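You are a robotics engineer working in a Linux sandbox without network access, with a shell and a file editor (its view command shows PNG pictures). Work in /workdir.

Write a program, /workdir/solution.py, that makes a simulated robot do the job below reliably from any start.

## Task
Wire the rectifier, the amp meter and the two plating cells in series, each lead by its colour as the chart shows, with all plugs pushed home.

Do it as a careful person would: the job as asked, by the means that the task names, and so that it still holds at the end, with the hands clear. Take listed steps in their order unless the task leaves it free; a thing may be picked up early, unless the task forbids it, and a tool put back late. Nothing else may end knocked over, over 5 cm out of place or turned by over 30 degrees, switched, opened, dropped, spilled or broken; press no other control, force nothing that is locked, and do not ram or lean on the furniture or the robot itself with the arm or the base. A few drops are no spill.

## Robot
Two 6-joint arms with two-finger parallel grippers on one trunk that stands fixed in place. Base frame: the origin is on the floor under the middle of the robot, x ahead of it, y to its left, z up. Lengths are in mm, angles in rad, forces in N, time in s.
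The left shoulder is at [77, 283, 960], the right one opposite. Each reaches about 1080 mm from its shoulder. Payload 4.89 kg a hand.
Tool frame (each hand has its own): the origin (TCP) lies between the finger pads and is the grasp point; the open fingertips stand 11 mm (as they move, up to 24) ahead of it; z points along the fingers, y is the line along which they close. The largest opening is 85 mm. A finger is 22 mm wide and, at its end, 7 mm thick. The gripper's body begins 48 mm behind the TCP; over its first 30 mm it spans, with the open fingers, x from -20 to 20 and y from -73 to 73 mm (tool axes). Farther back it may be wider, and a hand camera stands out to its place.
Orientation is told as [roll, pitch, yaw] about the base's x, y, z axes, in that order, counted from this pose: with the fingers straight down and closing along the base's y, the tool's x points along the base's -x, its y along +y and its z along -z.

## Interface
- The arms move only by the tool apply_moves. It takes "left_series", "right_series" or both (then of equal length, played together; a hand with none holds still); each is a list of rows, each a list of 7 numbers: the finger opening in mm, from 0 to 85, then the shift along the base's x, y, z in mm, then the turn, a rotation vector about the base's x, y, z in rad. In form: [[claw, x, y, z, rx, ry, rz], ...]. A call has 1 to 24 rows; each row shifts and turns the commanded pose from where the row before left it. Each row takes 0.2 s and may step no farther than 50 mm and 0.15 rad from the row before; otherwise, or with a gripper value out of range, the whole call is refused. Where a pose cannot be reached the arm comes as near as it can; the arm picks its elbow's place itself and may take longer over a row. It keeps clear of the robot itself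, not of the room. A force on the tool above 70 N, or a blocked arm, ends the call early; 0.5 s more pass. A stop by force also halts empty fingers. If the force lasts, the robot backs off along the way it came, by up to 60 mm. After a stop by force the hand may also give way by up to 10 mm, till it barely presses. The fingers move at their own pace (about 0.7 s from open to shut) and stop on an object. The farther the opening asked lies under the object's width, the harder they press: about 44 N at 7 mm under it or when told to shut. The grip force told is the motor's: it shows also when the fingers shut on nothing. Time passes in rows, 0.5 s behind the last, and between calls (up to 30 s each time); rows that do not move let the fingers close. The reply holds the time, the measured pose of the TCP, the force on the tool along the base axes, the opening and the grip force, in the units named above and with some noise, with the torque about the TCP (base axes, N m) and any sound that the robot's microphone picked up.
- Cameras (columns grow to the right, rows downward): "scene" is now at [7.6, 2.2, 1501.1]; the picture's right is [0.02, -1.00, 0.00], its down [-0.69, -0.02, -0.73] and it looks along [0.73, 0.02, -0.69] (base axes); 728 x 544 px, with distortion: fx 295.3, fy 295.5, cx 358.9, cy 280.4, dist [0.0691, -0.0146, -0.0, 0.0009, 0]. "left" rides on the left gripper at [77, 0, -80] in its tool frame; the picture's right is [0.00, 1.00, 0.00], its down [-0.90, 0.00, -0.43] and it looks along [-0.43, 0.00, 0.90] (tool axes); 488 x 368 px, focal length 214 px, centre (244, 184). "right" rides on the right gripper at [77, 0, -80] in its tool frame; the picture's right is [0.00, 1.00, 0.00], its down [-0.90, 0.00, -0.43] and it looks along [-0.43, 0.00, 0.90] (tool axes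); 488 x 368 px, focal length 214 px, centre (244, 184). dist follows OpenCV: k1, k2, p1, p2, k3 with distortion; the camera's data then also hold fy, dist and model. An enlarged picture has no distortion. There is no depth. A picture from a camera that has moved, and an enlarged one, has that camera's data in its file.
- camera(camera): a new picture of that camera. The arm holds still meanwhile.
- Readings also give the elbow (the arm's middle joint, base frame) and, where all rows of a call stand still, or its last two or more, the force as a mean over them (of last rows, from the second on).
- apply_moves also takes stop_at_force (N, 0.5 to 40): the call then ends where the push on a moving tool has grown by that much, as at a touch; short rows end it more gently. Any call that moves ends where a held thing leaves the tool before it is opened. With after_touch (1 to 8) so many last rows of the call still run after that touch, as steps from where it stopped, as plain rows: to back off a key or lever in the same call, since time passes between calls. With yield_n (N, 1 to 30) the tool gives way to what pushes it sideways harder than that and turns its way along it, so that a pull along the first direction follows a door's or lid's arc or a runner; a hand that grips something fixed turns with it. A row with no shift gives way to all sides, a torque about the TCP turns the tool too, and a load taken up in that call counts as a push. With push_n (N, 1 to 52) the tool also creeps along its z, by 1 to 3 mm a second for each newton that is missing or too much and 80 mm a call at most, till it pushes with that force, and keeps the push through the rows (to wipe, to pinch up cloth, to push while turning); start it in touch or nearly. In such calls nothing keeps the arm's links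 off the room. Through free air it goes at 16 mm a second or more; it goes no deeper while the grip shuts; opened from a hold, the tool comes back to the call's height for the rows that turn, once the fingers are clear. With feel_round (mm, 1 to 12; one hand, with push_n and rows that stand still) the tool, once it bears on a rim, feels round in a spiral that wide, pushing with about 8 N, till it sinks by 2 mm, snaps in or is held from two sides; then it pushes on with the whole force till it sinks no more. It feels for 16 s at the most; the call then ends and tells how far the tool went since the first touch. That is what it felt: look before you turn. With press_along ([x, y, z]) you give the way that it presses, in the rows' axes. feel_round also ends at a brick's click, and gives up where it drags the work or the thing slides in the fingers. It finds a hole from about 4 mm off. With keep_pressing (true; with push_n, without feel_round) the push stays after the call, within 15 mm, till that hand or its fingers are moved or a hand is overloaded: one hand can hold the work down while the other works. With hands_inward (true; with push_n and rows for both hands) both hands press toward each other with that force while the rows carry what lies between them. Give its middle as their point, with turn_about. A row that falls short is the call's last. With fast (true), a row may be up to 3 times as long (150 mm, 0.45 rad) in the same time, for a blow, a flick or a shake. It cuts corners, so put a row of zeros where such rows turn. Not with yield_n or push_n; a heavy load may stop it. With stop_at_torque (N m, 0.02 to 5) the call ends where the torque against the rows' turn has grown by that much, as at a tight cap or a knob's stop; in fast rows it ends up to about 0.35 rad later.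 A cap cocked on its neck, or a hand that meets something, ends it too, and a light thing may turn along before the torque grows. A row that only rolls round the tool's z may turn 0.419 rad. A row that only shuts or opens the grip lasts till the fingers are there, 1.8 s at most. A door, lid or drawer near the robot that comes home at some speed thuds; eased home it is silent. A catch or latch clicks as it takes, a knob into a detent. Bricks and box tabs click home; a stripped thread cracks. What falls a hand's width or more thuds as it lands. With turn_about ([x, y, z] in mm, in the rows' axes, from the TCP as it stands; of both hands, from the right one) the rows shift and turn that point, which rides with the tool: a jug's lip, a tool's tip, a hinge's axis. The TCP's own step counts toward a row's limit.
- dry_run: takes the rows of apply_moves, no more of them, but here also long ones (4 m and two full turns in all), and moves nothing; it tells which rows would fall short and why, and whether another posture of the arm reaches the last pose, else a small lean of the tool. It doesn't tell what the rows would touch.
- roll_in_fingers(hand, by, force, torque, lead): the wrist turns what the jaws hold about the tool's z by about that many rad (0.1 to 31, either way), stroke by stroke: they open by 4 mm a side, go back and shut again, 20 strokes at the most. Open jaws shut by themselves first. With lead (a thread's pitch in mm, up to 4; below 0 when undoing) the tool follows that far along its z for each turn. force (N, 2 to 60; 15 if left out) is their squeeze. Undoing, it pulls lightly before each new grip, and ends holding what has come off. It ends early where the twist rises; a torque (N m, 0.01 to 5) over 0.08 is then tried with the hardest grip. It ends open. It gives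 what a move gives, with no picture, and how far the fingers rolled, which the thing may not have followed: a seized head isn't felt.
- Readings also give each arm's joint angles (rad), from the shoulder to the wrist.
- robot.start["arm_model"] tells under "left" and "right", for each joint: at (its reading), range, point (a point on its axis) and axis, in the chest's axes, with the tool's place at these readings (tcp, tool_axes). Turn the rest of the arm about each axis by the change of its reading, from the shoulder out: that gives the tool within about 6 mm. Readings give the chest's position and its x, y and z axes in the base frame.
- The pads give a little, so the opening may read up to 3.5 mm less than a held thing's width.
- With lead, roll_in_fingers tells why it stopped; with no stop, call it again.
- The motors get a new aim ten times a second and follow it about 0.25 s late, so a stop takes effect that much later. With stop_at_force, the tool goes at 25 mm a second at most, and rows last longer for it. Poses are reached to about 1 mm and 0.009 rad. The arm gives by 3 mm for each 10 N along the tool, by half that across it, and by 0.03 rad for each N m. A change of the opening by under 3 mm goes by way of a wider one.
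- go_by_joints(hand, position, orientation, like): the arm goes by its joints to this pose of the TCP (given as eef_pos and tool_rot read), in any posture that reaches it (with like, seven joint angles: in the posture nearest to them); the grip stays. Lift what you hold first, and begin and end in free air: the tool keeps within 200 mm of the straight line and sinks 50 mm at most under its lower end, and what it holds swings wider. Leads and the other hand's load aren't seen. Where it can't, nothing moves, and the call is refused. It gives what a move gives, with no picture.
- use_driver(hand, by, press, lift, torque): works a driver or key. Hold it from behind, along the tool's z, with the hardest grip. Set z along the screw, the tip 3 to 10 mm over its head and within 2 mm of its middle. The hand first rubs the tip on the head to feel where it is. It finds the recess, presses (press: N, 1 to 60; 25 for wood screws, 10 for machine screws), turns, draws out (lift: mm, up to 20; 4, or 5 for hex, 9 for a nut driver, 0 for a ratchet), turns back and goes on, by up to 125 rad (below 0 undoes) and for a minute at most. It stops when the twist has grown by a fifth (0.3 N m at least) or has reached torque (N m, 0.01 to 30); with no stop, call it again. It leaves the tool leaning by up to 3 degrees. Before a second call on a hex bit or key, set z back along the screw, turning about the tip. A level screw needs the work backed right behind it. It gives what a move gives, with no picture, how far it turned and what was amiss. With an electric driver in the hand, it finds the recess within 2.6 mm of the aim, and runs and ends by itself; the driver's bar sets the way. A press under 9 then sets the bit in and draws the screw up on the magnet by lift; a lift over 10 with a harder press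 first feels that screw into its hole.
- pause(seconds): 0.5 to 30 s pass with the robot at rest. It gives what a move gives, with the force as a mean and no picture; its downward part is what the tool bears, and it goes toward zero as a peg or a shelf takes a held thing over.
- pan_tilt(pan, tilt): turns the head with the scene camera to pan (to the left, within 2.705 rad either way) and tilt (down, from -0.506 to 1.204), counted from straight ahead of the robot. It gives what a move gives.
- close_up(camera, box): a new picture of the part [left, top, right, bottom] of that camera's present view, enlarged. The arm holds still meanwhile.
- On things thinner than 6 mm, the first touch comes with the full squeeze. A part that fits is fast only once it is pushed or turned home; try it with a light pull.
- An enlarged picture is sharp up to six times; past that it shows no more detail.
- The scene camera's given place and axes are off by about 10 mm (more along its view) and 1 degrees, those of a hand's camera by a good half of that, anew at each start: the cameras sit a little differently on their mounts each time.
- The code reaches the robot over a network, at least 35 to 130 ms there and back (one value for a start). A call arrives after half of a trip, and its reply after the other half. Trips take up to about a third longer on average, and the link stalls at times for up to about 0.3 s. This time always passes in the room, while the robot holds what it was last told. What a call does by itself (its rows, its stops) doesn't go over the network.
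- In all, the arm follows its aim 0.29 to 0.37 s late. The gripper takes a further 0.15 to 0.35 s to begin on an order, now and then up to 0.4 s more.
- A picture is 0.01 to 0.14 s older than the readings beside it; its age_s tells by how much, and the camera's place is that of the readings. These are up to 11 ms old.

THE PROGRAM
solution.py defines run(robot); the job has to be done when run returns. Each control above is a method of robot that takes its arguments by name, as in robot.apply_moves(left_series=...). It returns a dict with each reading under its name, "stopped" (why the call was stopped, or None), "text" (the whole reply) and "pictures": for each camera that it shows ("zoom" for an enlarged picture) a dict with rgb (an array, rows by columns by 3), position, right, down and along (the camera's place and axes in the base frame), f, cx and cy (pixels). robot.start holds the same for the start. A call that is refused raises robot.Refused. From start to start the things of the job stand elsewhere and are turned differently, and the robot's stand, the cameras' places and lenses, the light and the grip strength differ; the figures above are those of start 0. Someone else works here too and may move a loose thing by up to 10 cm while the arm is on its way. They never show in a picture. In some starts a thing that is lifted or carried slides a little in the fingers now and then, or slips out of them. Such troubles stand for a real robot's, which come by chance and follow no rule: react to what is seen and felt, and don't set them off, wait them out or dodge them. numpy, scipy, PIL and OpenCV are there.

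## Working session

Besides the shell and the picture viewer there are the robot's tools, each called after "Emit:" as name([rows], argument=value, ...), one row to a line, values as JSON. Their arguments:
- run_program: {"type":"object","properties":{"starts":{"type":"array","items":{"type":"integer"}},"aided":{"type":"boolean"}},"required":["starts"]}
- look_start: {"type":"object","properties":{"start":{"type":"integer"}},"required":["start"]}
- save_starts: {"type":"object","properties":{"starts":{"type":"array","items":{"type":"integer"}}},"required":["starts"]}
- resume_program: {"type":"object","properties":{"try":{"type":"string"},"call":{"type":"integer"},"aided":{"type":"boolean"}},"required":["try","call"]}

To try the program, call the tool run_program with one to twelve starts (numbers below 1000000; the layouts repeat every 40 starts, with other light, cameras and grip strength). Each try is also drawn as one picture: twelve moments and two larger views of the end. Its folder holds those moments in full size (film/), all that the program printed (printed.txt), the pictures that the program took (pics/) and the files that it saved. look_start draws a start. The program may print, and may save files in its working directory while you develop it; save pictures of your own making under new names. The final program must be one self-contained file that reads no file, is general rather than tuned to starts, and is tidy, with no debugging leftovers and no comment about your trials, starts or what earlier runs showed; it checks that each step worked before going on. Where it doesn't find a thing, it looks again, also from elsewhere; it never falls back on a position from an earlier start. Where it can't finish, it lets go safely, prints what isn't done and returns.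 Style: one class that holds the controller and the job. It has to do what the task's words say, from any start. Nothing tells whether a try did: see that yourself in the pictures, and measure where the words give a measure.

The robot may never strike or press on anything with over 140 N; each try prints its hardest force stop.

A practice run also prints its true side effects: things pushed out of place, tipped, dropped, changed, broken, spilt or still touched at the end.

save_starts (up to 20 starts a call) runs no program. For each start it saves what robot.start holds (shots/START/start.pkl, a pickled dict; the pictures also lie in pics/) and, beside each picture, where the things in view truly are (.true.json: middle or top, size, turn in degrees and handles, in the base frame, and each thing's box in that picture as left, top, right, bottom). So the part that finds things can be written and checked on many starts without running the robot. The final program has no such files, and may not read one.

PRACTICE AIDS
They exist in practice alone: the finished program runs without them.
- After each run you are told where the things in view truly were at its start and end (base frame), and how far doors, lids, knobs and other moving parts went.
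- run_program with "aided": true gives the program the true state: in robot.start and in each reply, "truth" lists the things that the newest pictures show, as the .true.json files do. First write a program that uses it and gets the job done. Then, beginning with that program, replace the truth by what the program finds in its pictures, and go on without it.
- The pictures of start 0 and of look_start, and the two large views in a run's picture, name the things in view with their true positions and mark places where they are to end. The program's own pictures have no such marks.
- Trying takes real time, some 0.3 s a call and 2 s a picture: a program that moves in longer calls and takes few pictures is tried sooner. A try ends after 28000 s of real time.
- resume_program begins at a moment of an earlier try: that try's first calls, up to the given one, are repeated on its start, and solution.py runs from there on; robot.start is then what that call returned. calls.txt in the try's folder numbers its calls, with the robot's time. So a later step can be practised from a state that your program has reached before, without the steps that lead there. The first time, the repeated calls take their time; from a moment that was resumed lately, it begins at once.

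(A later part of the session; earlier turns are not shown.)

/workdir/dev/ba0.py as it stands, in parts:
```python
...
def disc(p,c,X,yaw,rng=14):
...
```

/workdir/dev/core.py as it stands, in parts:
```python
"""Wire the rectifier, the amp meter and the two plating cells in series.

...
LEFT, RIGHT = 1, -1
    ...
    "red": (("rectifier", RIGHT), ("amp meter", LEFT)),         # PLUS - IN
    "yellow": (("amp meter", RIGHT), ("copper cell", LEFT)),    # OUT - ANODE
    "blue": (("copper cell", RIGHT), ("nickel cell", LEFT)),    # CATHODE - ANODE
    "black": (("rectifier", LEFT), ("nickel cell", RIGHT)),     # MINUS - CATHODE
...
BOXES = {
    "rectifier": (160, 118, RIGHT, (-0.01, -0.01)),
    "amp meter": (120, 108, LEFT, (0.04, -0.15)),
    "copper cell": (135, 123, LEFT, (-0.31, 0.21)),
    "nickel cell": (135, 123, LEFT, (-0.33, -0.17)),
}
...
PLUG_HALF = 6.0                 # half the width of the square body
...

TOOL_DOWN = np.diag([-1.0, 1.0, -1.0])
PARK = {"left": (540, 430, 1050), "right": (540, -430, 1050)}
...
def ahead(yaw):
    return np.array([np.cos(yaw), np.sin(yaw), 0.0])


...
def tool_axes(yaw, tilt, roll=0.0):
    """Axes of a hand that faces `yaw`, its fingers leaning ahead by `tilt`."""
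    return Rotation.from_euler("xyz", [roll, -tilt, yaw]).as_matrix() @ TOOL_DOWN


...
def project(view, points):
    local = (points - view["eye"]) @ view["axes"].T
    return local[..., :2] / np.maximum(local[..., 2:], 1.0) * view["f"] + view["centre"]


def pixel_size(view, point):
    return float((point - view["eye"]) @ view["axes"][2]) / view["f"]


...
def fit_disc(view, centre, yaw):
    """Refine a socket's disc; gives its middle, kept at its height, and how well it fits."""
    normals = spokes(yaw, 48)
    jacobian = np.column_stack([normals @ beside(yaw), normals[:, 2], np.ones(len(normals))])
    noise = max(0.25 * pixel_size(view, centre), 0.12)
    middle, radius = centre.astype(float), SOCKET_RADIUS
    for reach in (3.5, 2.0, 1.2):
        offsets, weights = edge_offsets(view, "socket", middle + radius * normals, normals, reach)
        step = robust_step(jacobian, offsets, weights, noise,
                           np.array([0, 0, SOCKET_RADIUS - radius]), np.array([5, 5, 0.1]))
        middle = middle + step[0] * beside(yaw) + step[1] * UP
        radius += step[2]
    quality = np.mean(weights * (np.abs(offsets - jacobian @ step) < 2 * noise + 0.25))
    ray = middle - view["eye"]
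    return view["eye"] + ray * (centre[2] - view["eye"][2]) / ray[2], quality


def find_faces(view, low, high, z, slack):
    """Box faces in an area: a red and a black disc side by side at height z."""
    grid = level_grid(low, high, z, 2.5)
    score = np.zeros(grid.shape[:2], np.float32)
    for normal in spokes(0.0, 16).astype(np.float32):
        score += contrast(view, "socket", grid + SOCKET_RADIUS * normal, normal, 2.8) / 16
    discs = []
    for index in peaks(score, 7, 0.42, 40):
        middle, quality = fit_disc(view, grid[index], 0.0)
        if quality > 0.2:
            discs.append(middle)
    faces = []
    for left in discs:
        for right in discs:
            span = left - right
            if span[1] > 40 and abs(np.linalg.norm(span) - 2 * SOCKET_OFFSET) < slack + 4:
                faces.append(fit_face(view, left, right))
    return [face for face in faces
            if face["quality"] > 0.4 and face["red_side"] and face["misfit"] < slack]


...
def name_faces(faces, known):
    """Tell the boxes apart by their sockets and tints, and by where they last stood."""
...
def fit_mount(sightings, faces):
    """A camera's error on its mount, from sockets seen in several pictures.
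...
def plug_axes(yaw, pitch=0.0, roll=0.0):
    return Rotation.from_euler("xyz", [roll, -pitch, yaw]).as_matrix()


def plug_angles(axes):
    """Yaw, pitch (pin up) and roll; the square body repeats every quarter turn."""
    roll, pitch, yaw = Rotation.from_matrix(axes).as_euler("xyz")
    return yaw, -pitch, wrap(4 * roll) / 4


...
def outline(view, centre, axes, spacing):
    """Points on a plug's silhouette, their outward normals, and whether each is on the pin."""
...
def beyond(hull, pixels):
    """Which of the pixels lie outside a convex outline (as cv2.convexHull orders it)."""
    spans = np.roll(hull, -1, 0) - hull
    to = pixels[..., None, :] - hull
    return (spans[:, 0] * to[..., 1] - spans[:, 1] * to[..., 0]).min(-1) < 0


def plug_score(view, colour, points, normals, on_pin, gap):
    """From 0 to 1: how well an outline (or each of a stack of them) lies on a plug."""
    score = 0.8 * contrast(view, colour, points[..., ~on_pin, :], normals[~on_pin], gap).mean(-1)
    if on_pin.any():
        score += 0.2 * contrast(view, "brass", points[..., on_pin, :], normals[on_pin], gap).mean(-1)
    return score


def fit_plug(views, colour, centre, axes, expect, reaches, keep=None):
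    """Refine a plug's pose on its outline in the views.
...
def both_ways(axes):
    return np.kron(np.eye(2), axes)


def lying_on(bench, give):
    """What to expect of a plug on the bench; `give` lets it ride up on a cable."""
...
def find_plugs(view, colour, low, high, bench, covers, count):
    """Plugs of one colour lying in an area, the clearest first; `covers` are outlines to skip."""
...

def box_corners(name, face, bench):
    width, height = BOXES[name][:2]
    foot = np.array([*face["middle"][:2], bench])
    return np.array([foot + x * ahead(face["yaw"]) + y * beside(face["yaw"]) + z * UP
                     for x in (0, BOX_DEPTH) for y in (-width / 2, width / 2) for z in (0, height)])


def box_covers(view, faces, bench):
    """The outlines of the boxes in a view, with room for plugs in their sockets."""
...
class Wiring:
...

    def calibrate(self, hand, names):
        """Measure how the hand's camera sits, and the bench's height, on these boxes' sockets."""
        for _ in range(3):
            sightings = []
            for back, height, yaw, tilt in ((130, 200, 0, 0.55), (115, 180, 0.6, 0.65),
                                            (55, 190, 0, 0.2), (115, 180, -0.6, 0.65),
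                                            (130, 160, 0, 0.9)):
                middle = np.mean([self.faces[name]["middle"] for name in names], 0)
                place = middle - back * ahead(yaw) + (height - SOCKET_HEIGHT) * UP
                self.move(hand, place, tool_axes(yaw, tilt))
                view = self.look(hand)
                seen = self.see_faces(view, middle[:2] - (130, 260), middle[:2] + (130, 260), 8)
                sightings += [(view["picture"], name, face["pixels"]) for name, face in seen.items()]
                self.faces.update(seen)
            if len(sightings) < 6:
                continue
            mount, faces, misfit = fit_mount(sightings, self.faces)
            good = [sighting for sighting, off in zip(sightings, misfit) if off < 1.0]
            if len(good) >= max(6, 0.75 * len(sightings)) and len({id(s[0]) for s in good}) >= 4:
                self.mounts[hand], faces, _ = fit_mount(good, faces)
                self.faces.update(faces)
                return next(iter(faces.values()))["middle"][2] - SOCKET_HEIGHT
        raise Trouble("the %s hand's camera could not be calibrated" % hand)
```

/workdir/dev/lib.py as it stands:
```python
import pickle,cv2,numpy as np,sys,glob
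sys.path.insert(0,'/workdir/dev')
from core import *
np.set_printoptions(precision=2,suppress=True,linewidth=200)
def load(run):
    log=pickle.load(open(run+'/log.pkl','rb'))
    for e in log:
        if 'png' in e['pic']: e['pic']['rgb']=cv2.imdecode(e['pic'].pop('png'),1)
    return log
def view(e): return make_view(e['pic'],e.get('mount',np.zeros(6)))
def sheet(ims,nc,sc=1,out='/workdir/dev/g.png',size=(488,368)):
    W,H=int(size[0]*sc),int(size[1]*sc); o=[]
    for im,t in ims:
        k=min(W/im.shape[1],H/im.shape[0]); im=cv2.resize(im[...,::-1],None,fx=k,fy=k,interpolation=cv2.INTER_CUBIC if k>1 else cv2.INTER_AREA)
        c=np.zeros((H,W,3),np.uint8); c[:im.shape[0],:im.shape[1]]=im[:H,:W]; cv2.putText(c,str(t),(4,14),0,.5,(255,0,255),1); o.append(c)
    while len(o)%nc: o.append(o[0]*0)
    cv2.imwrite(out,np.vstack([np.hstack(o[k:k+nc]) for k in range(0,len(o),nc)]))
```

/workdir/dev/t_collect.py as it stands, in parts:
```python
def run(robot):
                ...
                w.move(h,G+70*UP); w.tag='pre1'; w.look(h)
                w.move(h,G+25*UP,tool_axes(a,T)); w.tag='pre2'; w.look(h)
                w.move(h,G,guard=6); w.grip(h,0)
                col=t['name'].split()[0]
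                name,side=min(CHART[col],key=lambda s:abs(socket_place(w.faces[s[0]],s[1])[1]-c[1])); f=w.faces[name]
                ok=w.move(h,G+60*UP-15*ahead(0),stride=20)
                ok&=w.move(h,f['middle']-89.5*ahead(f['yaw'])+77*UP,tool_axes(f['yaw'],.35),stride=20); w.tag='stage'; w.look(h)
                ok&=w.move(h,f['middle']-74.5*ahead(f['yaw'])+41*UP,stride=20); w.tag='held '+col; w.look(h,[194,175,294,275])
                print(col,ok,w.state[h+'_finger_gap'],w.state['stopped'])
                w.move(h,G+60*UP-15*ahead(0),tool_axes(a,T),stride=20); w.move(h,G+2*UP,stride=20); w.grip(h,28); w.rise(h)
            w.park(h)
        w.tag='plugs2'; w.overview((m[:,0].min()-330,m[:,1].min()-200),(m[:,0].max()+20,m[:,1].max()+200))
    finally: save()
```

```bash
cd /workdir; python3 - <<'E'
s=open('/workdir/dev/core.py').read()
s=s.replace('''    """Refine a socket's disc; gives its middle, kept at its height, and how well it fits."""''','''    """Refine a socket's disc.  Gives its middle, kept at its height, and the share of its
    upper rim that fits (a plug hides the lower one)."""''')
s=s.replace('''    quality = np.mean(weights * (np.abs(offsets - jacobian @ step) < 2 * noise + 0.25))
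''','''    fits = weights * (np.abs(offsets - jacobian @ step) < 2 * noise + 0.15)
    quality = float(0.8 * fits[:24].mean() + 0.2 * fits[24:].mean())
''')
s=s.replace('if quality > 0.2:','if quality > 0.3:')
s=s.replace('face["quality"] > 0.4 and','face["quality"] > 0.6 and')
open('/workdir/dev/core.py','w').write(s)
import sys; sys.path.insert(0,'/workdir/dev')
from lib import *
import json
true=[];false=[]
for s in (1,3,6,10,13,17):
    log=load(f'runs/008_start{s}'); T={}
    for e in log:
        for t in e['st']['truth']:
            if t['name'] in BOXES: T[t['name']]=dict(middle=np.array([*t['centre'][:2],785.5])-50*ahead(np.radians(t['yaw']+90)),yaw=np.radians(t['yaw']+90))
    mounts={e['cam']:e['mount'] for e in log}
    for h,names in(('left',('rectifier','amp meter')),('right',('copper cell','nickel cell'))):
        sg=[]
        for e in log:
            if e['tag']=='calibrate' and e['cam']==h:
                fs=find_faces(view(e),(650,-500),(950,500),785.5,8)
                for f in fs:
                    (true if min(np.linalg.norm(f['middle']-t['middle']) for t in T.values())<30 and abs(f['yaw'])<.3 else false).append(round(f['quality'],2))
                sg+=[(e['pic'],n,f['pixels']) for n,f in name_faces(fs,T).items() if n in names]
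        m,fc,mis=fit_mount(sg,T)
        print(s,h,m[:3],np.degrees(m[3:]),mis,[(fc[n]['middle']-T[n]['middle']) for n in names].__repr__().replace('array',''))
print(sorted(true)[:20],sorted(false))
E
```

```text
1 left [ 3.55  0.01 -3.38] [0.17 0.06 0.53] [0.1  0.07 0.16 0.26 0.06 0.1  0.07 0.19 0.16 0.07] [([1.16, 1.26, 0.88]), ([0.84, 0.93, 0.88])]
1 right [6.16 1.91 2.  ] [ 0.22  0.19 -0.13] [0.08 0.12 0.11 0.06 0.09 0.1  0.14 0.08 0.06 0.04] [([-0.29,  1.28, -0.51]), ([-0.01,  0.37, -0.51])]
3 left [ 6.69 -2.59 11.86] [0.4  0.31 0.62] [0.11 0.06 0.05 0.28 0.2  0.36 0.13 0.14 0.1  0.16] [([ 0.47, -0.68,  0.14]), ([ 0.72, -0.21,  0.14])]
3 right [-2.43  2.49  1.12] [ 0.28 -0.03  0.4 ] [0.03 0.06 0.21 0.08 0.25 0.18 0.14 0.13 0.09 0.17] [([-0.39, -0.9 , -0.6 ]), ([-0.36, -0.41, -0.6 ])]
6 left [-2.52  0.83 -3.14] [-0.57 -0.69 -0.03] [0.13 0.11 0.04 0.22 0.07 0.09 0.12 0.07 0.08 0.06] [([ 0.96, -0.9 ,  1.15]), ([ 0.77, -1.07,  1.15])]
6 right [-3.06  3.28 -8.11] [-0.15 -0.06 -0.1 ] [0.08 0.08 0.12 0.12 0.2  0.11 0.11 0.11 0.18 0.08] [([ 0.16,  0.1 , -0.82]), ([ 0.11, -0.32, -0.82])]
10 left [ 5.03 -0.98 10.41] [ 0.56 -0.03  0.3 ] [0.04 0.07 0.06 0.1  0.18 0.04 0.1  0.06 0.11 0.09] [([ 1.12, -0.6 ,  1.11]), ([ 0.91, -0.7 ,  1.11])]
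10 right [-4.31  0.83  0.82] [ 0.34 -0.14 -0.77] [0.12 0.09 0.06 0.09 0.1  0.17 0.12 0.08 0.09 0.1 ] [([ 0.41,  0.87, -0.56]), ([ 0.27,  0.13, -0.56])]
13 left [ 0.53 -4.36 -1.8 ] [ 0.08  0.04 -0.35] [0.08 0.08 0.06 0.06 0.1  0.18 0.08 0.1  0.13 0.03] [([ 1.45, -1.71,  1.02]), ([ 0.69, -1.81,  1.02])]
13 right [-3.03  3.    0.57] [-0.09  0.15 -0.12] [0.05 0.07 0.08 0.11 0.09 0.09 0.11 0.05 0.12 0.14] [([ 0.3 , -0.48, -0.91]), ([-0.32, -0.95, -0.91])]
17 left [-0.04 -4.64  4.49] [-0.35  0.04  0.31] [0.05 0.08 0.04 0.07 0.13 0.15 0.06 0.08 0.07 0.09] [([ 0.36, -1.17,  1.22]), ([ 0.15, -1.07,  1.22])]
17 right [-4.55  2.52 -0.91] [ 0.2  -0.23  0.05] [0.21 0.08 0.07 0.07 0.14 0.09 0.09 0.2  0.11 0.1  0.11 0.12 0.04 0.11 0.18 0.2  0.12 0.06 0.09 0.1 ] [([ 0.66,  0.01, -0.53]), ([ 0.46, -0.15, -0.53])]
[0.71, 0.73, 0.76, 0.81, 0.82, 0.83, 0.9, 0.92, 0.92, 0.93, 0.93, 0.93, 0.93, 0.94, 0.94, 0.94, 0.94, 0.95, 0.95, 0.96] [0.9, 0.9, 0.92]
```

```bash
cd /workdir; python3 - <<'E'
s=open('/workdir/dev/core.py').read()
s=s.replace('''def box_corners(name''','''def fit_held(view, colour, tool, opening):
    """The pose of the plug between the fingers of a hand at `tool`, and how well it fits."""
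    place, hand = tool
    fingers = [cv2.convexHull(project(view, place + np.array(
        [[x, side * y, z] for x in (-11, 11) for y in (opening / 2, 20) for z in (-14, 24)])
        @ hand.T).astype(np.float32))[:, 0] for side in (LEFT, RIGHT)]

    def clear_of_fingers(points, normals, _):
        outside = project(view, points + 0.6 * normals)
        return beyond(fingers[0], outside) & beyond(fingers[1], outside)

    def between_pads(centre, axes):
        ways = np.column_stack([axes[:, 0], hand[:, 1], np.cross(axes[:, 0], hand[:, 1])])
        prior = [0, (place - centre) @ hand[:, 1], 0, 0, 0, -axes[:, 0] @ hand[:, 1]]
        return both_ways(ways), np.array(prior), np.array([10, 1.0, 10, 0.1, 0.3, 0.03])

    level = hand @ tool_axes(0, GRASP_TILT).T
    shifts = np.array([[x, 0, z] for x in np.arange(-10, 10.1, 1) for z in np.arange(-7, 7.1, 1)]) @ level.T
    usual = place + level @ GRASP_REACH
    roll = np.pi / 4 - np.arccos(np.clip(opening / PLUG_DIAGONAL, 0, 1))
    guesses = []
    for pitch in np.arange(-0.42, 0.43, 0.07):
        for turn in (roll, -roll) if opening > 2 * PLUG_HALF + 0.6 else (0.0,):
            axes = level @ plug_axes(0, pitch, turn)
            points, normals, on_pin = outline(view, usual, axes, 0.8)
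            used = clear_of_fingers(points, normals, on_pin)
            scores = plug_score(view, colour, points[used] + shifts[:, None], normals[used], on_pin[used], 0.8)
            guesses.append((scores.max(), usual + shifts[scores.argmax()], axes))
    fits = [fit_plug([view], colour, centre, axes, between_pads, (1.5, 1.0, 0.7, 0.5), clear_of_fingers)
            for _, centre, axes in sorted(guesses, key=lambda guess: -guess[0])[:4]]
    return max(fits, key=lambda fit: fit[2][0] + 0.4 * fit[2][1])


def box_corners(name''')
s=s.replace('''TOOL_DOWN =''','''PLUG_DIAGONAL = 16.9

GRASP_TILT = 0.35               # the hand leans back from the boxes by this much
GRASP_REACH = np.array([8.5, 0.0, -21.9])   # from the TCP to the plug: ahead, left, up
TOOL_DOWN =''').replace('''pin

PLUG_DIAG''','''pin
PLUG_DIAG''')
open('/workdir/dev/core.py','w').write(s)
E
cat >> dev/lib.py <<'E'
def tool(e):
    h=e['cam']; return np.array(e['st'][h+'_eef_pos']),Rotation.from_euler('xyz',e['st'][h+'_tool_rot']).as_matrix()@TOOL_DOWN
def draw(v,c,A,K=1,crop=None,im=None):
    im=cv2.resize(v['picture']['rgb'],None,fx=K,fy=K,interpolation=cv2.INTER_CUBIC) if im is None else im
    for p in project(v,outline(v,c,A,max(.6,2*pixel_size(v,c)/K))[0]): cv2.circle(im,tuple(((p*K-.5)*16).astype(int)),10,(0,255,0),-1,cv2.LINE_AA,4)
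    if crop:
        m=(project(v,c)*K).astype(int); im=cv2.getRectSubPix(im,(crop,crop),tuple(map(float,m)))
    return im
def tplug(e,col,near):
    ts=[t for t in e['st']['truth'] if t['name']==col+' plug']
    if not ts: return None
    t=min(ts,key=lambda t:np.linalg.norm(np.array(t['centre'])-near)); A=plug_axes(np.radians(t['yaw']+90),np.radians(t['tilt']-90))
    return np.array(t['centre'])-2.5*A[:,0],A
E
cat > dev/e_held.py <<'E'
from lib import *
import time
ims=[]
for run in sys.argv[1:]:
    log=load(run)
    for i,e in enumerate(log):
        if not e['tag'].startswith('held'): continue
        col=e['tag'].split()[1]; h=e['cam']; b={'left':741,'right':739.3}[h]
        o=f"{run[-7:]} {h[0]} {col:6s}"
        vs=[view(log[i-3]),view(log[i-2])]; p0=tool(log[i-2])[0]; T=tplug(log[i-2],col,p0)
        ps=find_plugs(vs[0],col,T[0]-60,T[0]+60,b,box_covers(vs[0],e['faces'],b),3)
        if ps:
            p=min(ps,key=lambda p:np.linalg.norm(p['centre']-T[0]))
            c,A,q=fit_plug(vs,col,p['centre'],p['axes'],lying_on(b,2),(3,2,1.2))
            o+=f" lie {p['score']:.2f} {p['centre']-T[0]} 2v {c-T[0]} {np.degrees(np.subtract(plug_angles(A),plug_angles(T[1]))).round()} {np.array(q)}"
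        v=view(e); t0=time.time(); gap=e['st'][h+'_finger_gap']; c,A,q=fit_held(v,col,tool(e),gap); T=tplug(e,col,c)
        if T: o+=f" | held {gap} tip {c+31*A[:,0]-T[0]-31*T[1][:,0]} ang {np.degrees(plug_angles(A)).round(1)} true pitch {np.degrees(plug_angles(T[1])[1]):.0f} {np.array(q)} {time.time()-t0:.1f}s"
        print(o); ims.append((draw(v,c,A)[:,94:394],f'{run[-2:]} {i}'))
sheet(ims,8,.8,size=(300,368))
E
python3 dev/e_held.py runs/008_* | sed 's/  */ /g'
```

```text
_start1 l black | held 12.0 tip [1.31 0.17 0.66] ang [ 3.8 7.5 -1.2] true pitch 8 [0.83 0.66] 0.1s
_start1 l red lie 0.93 [0.9 0.55 0.96] 2v [ 4.11 0.72 -1.93] [ 0. -2. -1.] [0.84 0.73] | held 12.0 tip [ 3.57 1.4 -0.07] ang [ 4.5 -5.5 -1.1] true pitch -8 [0.98 0.14] 0.1s
_start1 r black lie 0.93 [ 0.61 1.25 -0.76] 2v [ 2.66 1.06 -2.84] [ 1. 0. -0.] [0.93 0.7 ] | held 12.1 tip [ 0.65 1.96 -0.37] ang [-4.5 2.4 -3. ] true pitch 1 [0.88 0.34] 0.1s
_start1 r blue lie 0.90 [-0.2 0.9 -0.64] 2v [ 1.29 1.34 -2.83] [-0. 0. 0.] [0.93 0.54] | held 11.9 tip [-0.79 1.82 0.38] ang [ 1.8 6.1 -3.1] true pitch 6 [0.95 0.75] 0.1s
start10 l black lie 0.95 [ 0.79 -0.69 0.58] 2v [ 1.3 -0.64 0.19] [ 0. 0. -26.] [0.97 0.73] | held 16.7 tip [ 4.7 -2.22 1.48] ang [ -2.4 7.4 -35.4] true pitch 2 [0.98 0.06] 0.1s
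start10 l red lie 0.95 [0.73 0.05 0.86] 2v [ 2.75 -0.82 -1.04] [ 0. -0. -0.] [0.93 0.63] | held 12.0 tip [2.48 0.18 1.15] ang [-1.5 -5.3 -0.6] true pitch -7 [0.95 0.12] 0.1s
start10 r black lie 0.89 [ 0.51 0.82 -1.29] 2v [ 0.49 0.66 -1.67] [ -0. 2. -20.] [0.79 0.46] | held 16.9 tip [ 5.87 -3.52 -1.87] ang [-0.3 -3.1 41.1] true pitch -8 [0.97 0.11] 0.1s
start10 r blue lie 0.91 [ 0. 0.3 -0.62] 2v [ 1.17 1.33 -2.21] [ 0. -0. 1.] [0.91 0.5 ] | held 12.1 tip [ 1.35 1.2 -0.41] ang [ 1.5 3.6 -1.2] true pitch 3 [0.97 0.51] 0.1s
start13 l black lie 0.94 [ 1.63 -1.02 0.25] 2v [ 2.82 -0.73 -0.88] [-0. -0. 25.] [0.9 0.55] | held 16.7 tip [ 1.82 -1.42 0.26] ang [-2.3 3.2 38.2] true pitch 2 [0.91 0.18] 0.1s
start13 l red lie 0.95 [ 1.21 -0.66 0.91] 2v [ 4.2 -1.76 -2.51] [-1. 1. 0.] [0.93 0.72] | held 12.0 tip [ 3.41 -1.1 0.41] ang [-5.4 2.5 -0.7] true pitch -0 [0.93 0.25] 0.1s
start13 r black lie 0.90 [ 0.55 -0.48 -1.37] 2v [ 0.55 -0.28 -0.96] [-0. -1. 21.] [0.95 0.76] | held 13.0 tip [ 9.45 -15.93 -1.2 ] ang [ 5.9 -4.6 8. ] true pitch -7 [0.96 0.29] 0.1s
start13 r yellow lie 0.93 [-0. -0.91 -0.79] 2v [ 3.16 -0.64 -4.32] [ 1. -0. 1.] [0.87 0.71] | held 11.9 tip [ 1.04 0.13 -1.34] ang [0.2 2.6 1.6] true pitch 2 [0.93 0.44] 0.1s
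start17 l black lie 0.94 [ 0.86 -0.54 0.91] 2v [ 3.04 -0.61 -0.91] [-0. -0. 0.] [0.91 0.34] | held 12.1 tip [ 5.22 -0.21 0.26] ang [ 0.6 -5.2 -0.4] true pitch -9 [0.91 0.07] 0.1s
start17 l yellow lie 0.95 [-0.37 -0.78 0.87] 2v [ 2.57 -0.79 -1.44] [-0. -1. -1.] [0.82 0.78] | held 12.1 tip [ 3.48 -0.01 0.79] ang [ 0.8 -1. -0.2] true pitch -3 [0.96 0.26] 0.1s
start17 r black lie 0.91 [ 0.16 0.06 -0.68] 2v [ 3.04 0.1 -4.33] [0. 0. 1.] [0.94 0.74] | held 12.0 tip [ 0.2 0.05 -0.58] ang [0.1 5.5 0.4] true pitch 5 [0.94 0.72] 0.1s
start17 r blue lie 0.88 [ 0.07 -0.09 -0.8 ] 2v [ 2.44 1.26 -4.2 ] [ 1. -0. 1.] [0.92 0.45] | held 11.8 tip [ 0.16 0.07 -1.3 ] ang [ 3.8 3. -1. ] true pitch 3 [0.92 0.63] 0.1s
_start3 l black lie 0.95 [ 0.08 -0.34 0.67] 2v [ 0.42 -0.28 0.43] [ -0. -2. -10.] [0.95 0.57] | held 11.7 tip [32.67 30.56 0.08] ang [ 5.5 -5.1 -0.1] true pitch -8 [0.95 0.13] 0.1s
_start3 l red lie 0.94 [ 0.02 -0.56 1.12] 2v [ 1.52 -1.02 -0.62] [-1. -2. -5.] [0.91 0.49] | held 11.9 tip [0.59 0.68 0.24] ang [ 4.8 1. -0.8] true pitch 1 [0.94 0.33] 0.1s
_start3 r black lie 0.89 [-0.3 -1.64 -1.55] 2v [ 0.98 -2.24 -2.8 ] [ 0. -1. 2.] [0.95 0.57] | held 12.0 tip [20.92 24.21 -0.58] ang [-3.8 3.8 2.1] true pitch 4 [0.79 0.55] 0.1s
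_start3 r yellow lie 0.92 [ 0.24 -1.27 -0.78] 2v [ 3.15 -0.35 -4.14] [ 0. -2. 1.] [0.85 0.71] | held 12.1 tip [ 17.31 -1.79 -16.68] ang [ -2.9 -14.5 -2.7] true pitch 3 [0.83 1. ] 0.1s
_start6 l black lie 0.90 [ 1.59 -1.32 0.14] 2v [ 2.08 -1.26 0.07] [ 0. -2. -22.] [0.83 0.25] | held 16.7 tip [ 6.67 3.95 -0.05] ang [ 4.4 -4. 43.6] true pitch -9 [0.93 0.02] 0.1s
_start6 l yellow lie 0.92 [ 0.52 -1.17 0.89] 2v [ 3.87 -1.71 -2.3 ] [ 0. -3. -2.] [0.81 0.66] | held 12.1 tip [ 14.28 0.07 -10.9 ] ang [ 5.2 -16.2 0.9] true pitch -4 [0.75 0.75] 0.1s
_start6 r black lie 0.90 [-0.08 0.05 -1.33] 2v [-0.24 0.23 -0.72] [ 0. -1. 20.] [0.95 0.54] | held 12.1 tip [ 24.63 -29.31 0.12] ang [-3.1 -4.6 0.6] true pitch -6 [0.98 0.4 ] 0.1s
_start6 r blue lie 0.86 [-0.21 -0.63 -0.64] 2v [ 0.52 -0.91 -1.38] [ 1. 1. -1.] [0.97 0.15] | held 11.9 tip [ 0.4 -0.23 -0.73] ang [-2.2 -2.9 0.2] true pitch -4 [0.97 0.33] 0.1s
```

View /workdir/dev/g.png

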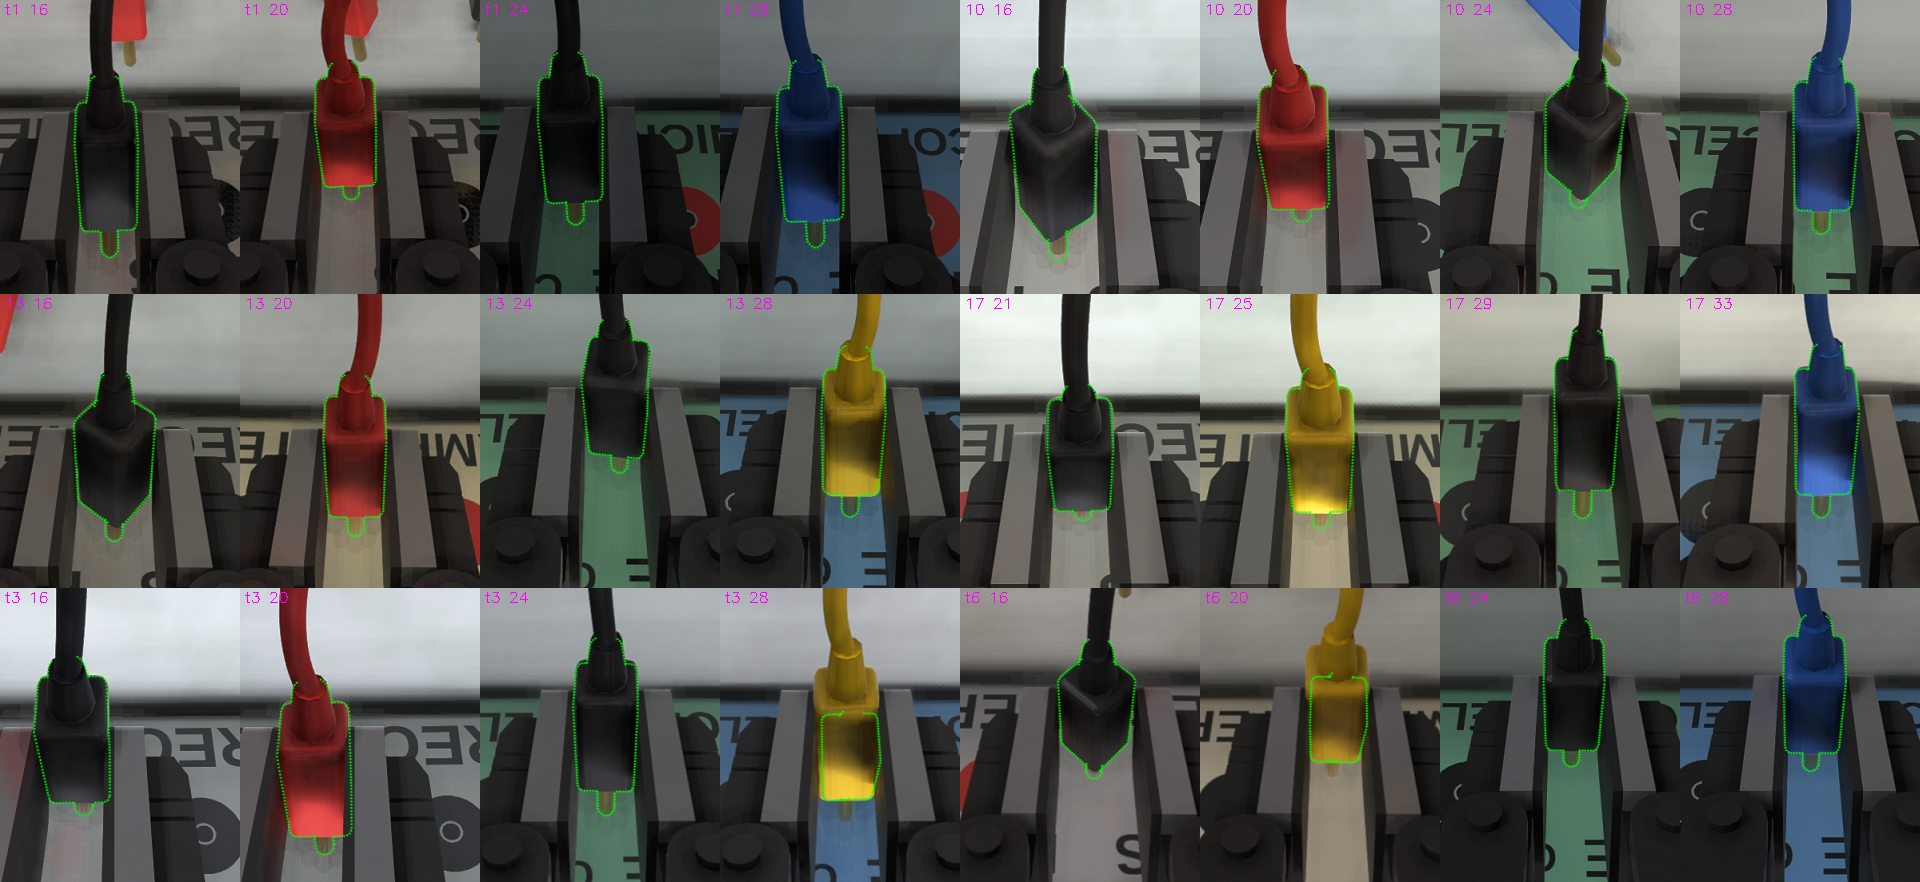

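```bash
cd /workdir && ls dev runs && wc -l dev/*.py
```

```text
dev:
ba0.py
base.py
core.py
e_held.py
e_plugs.py
g.png
grid.py
lib.py
log_tail.py
m0.png
m1.png
m2.png
mont.py
plug0.py
plugs_part.py
show.py
t_collect.py

runs:
002_start1
003_start0
004_start8
005_start0
006_start0
007_start0
008_start1
008_start10
008_start13
008_start17
008_start3
008_start6
   62 dev/ba0.py
   31 dev/base.py
  633 dev/core.py
   19 dev/e_held.py
   20 dev/e_plugs.py
    9 dev/grid.py
   30 dev/lib.py
   17 dev/log_tail.py
   17 dev/mont.py
   23 dev/plug0.py
  184 dev/plugs_part.py
    4 dev/show.py
   36 dev/t_collect.py
 1085 total
```

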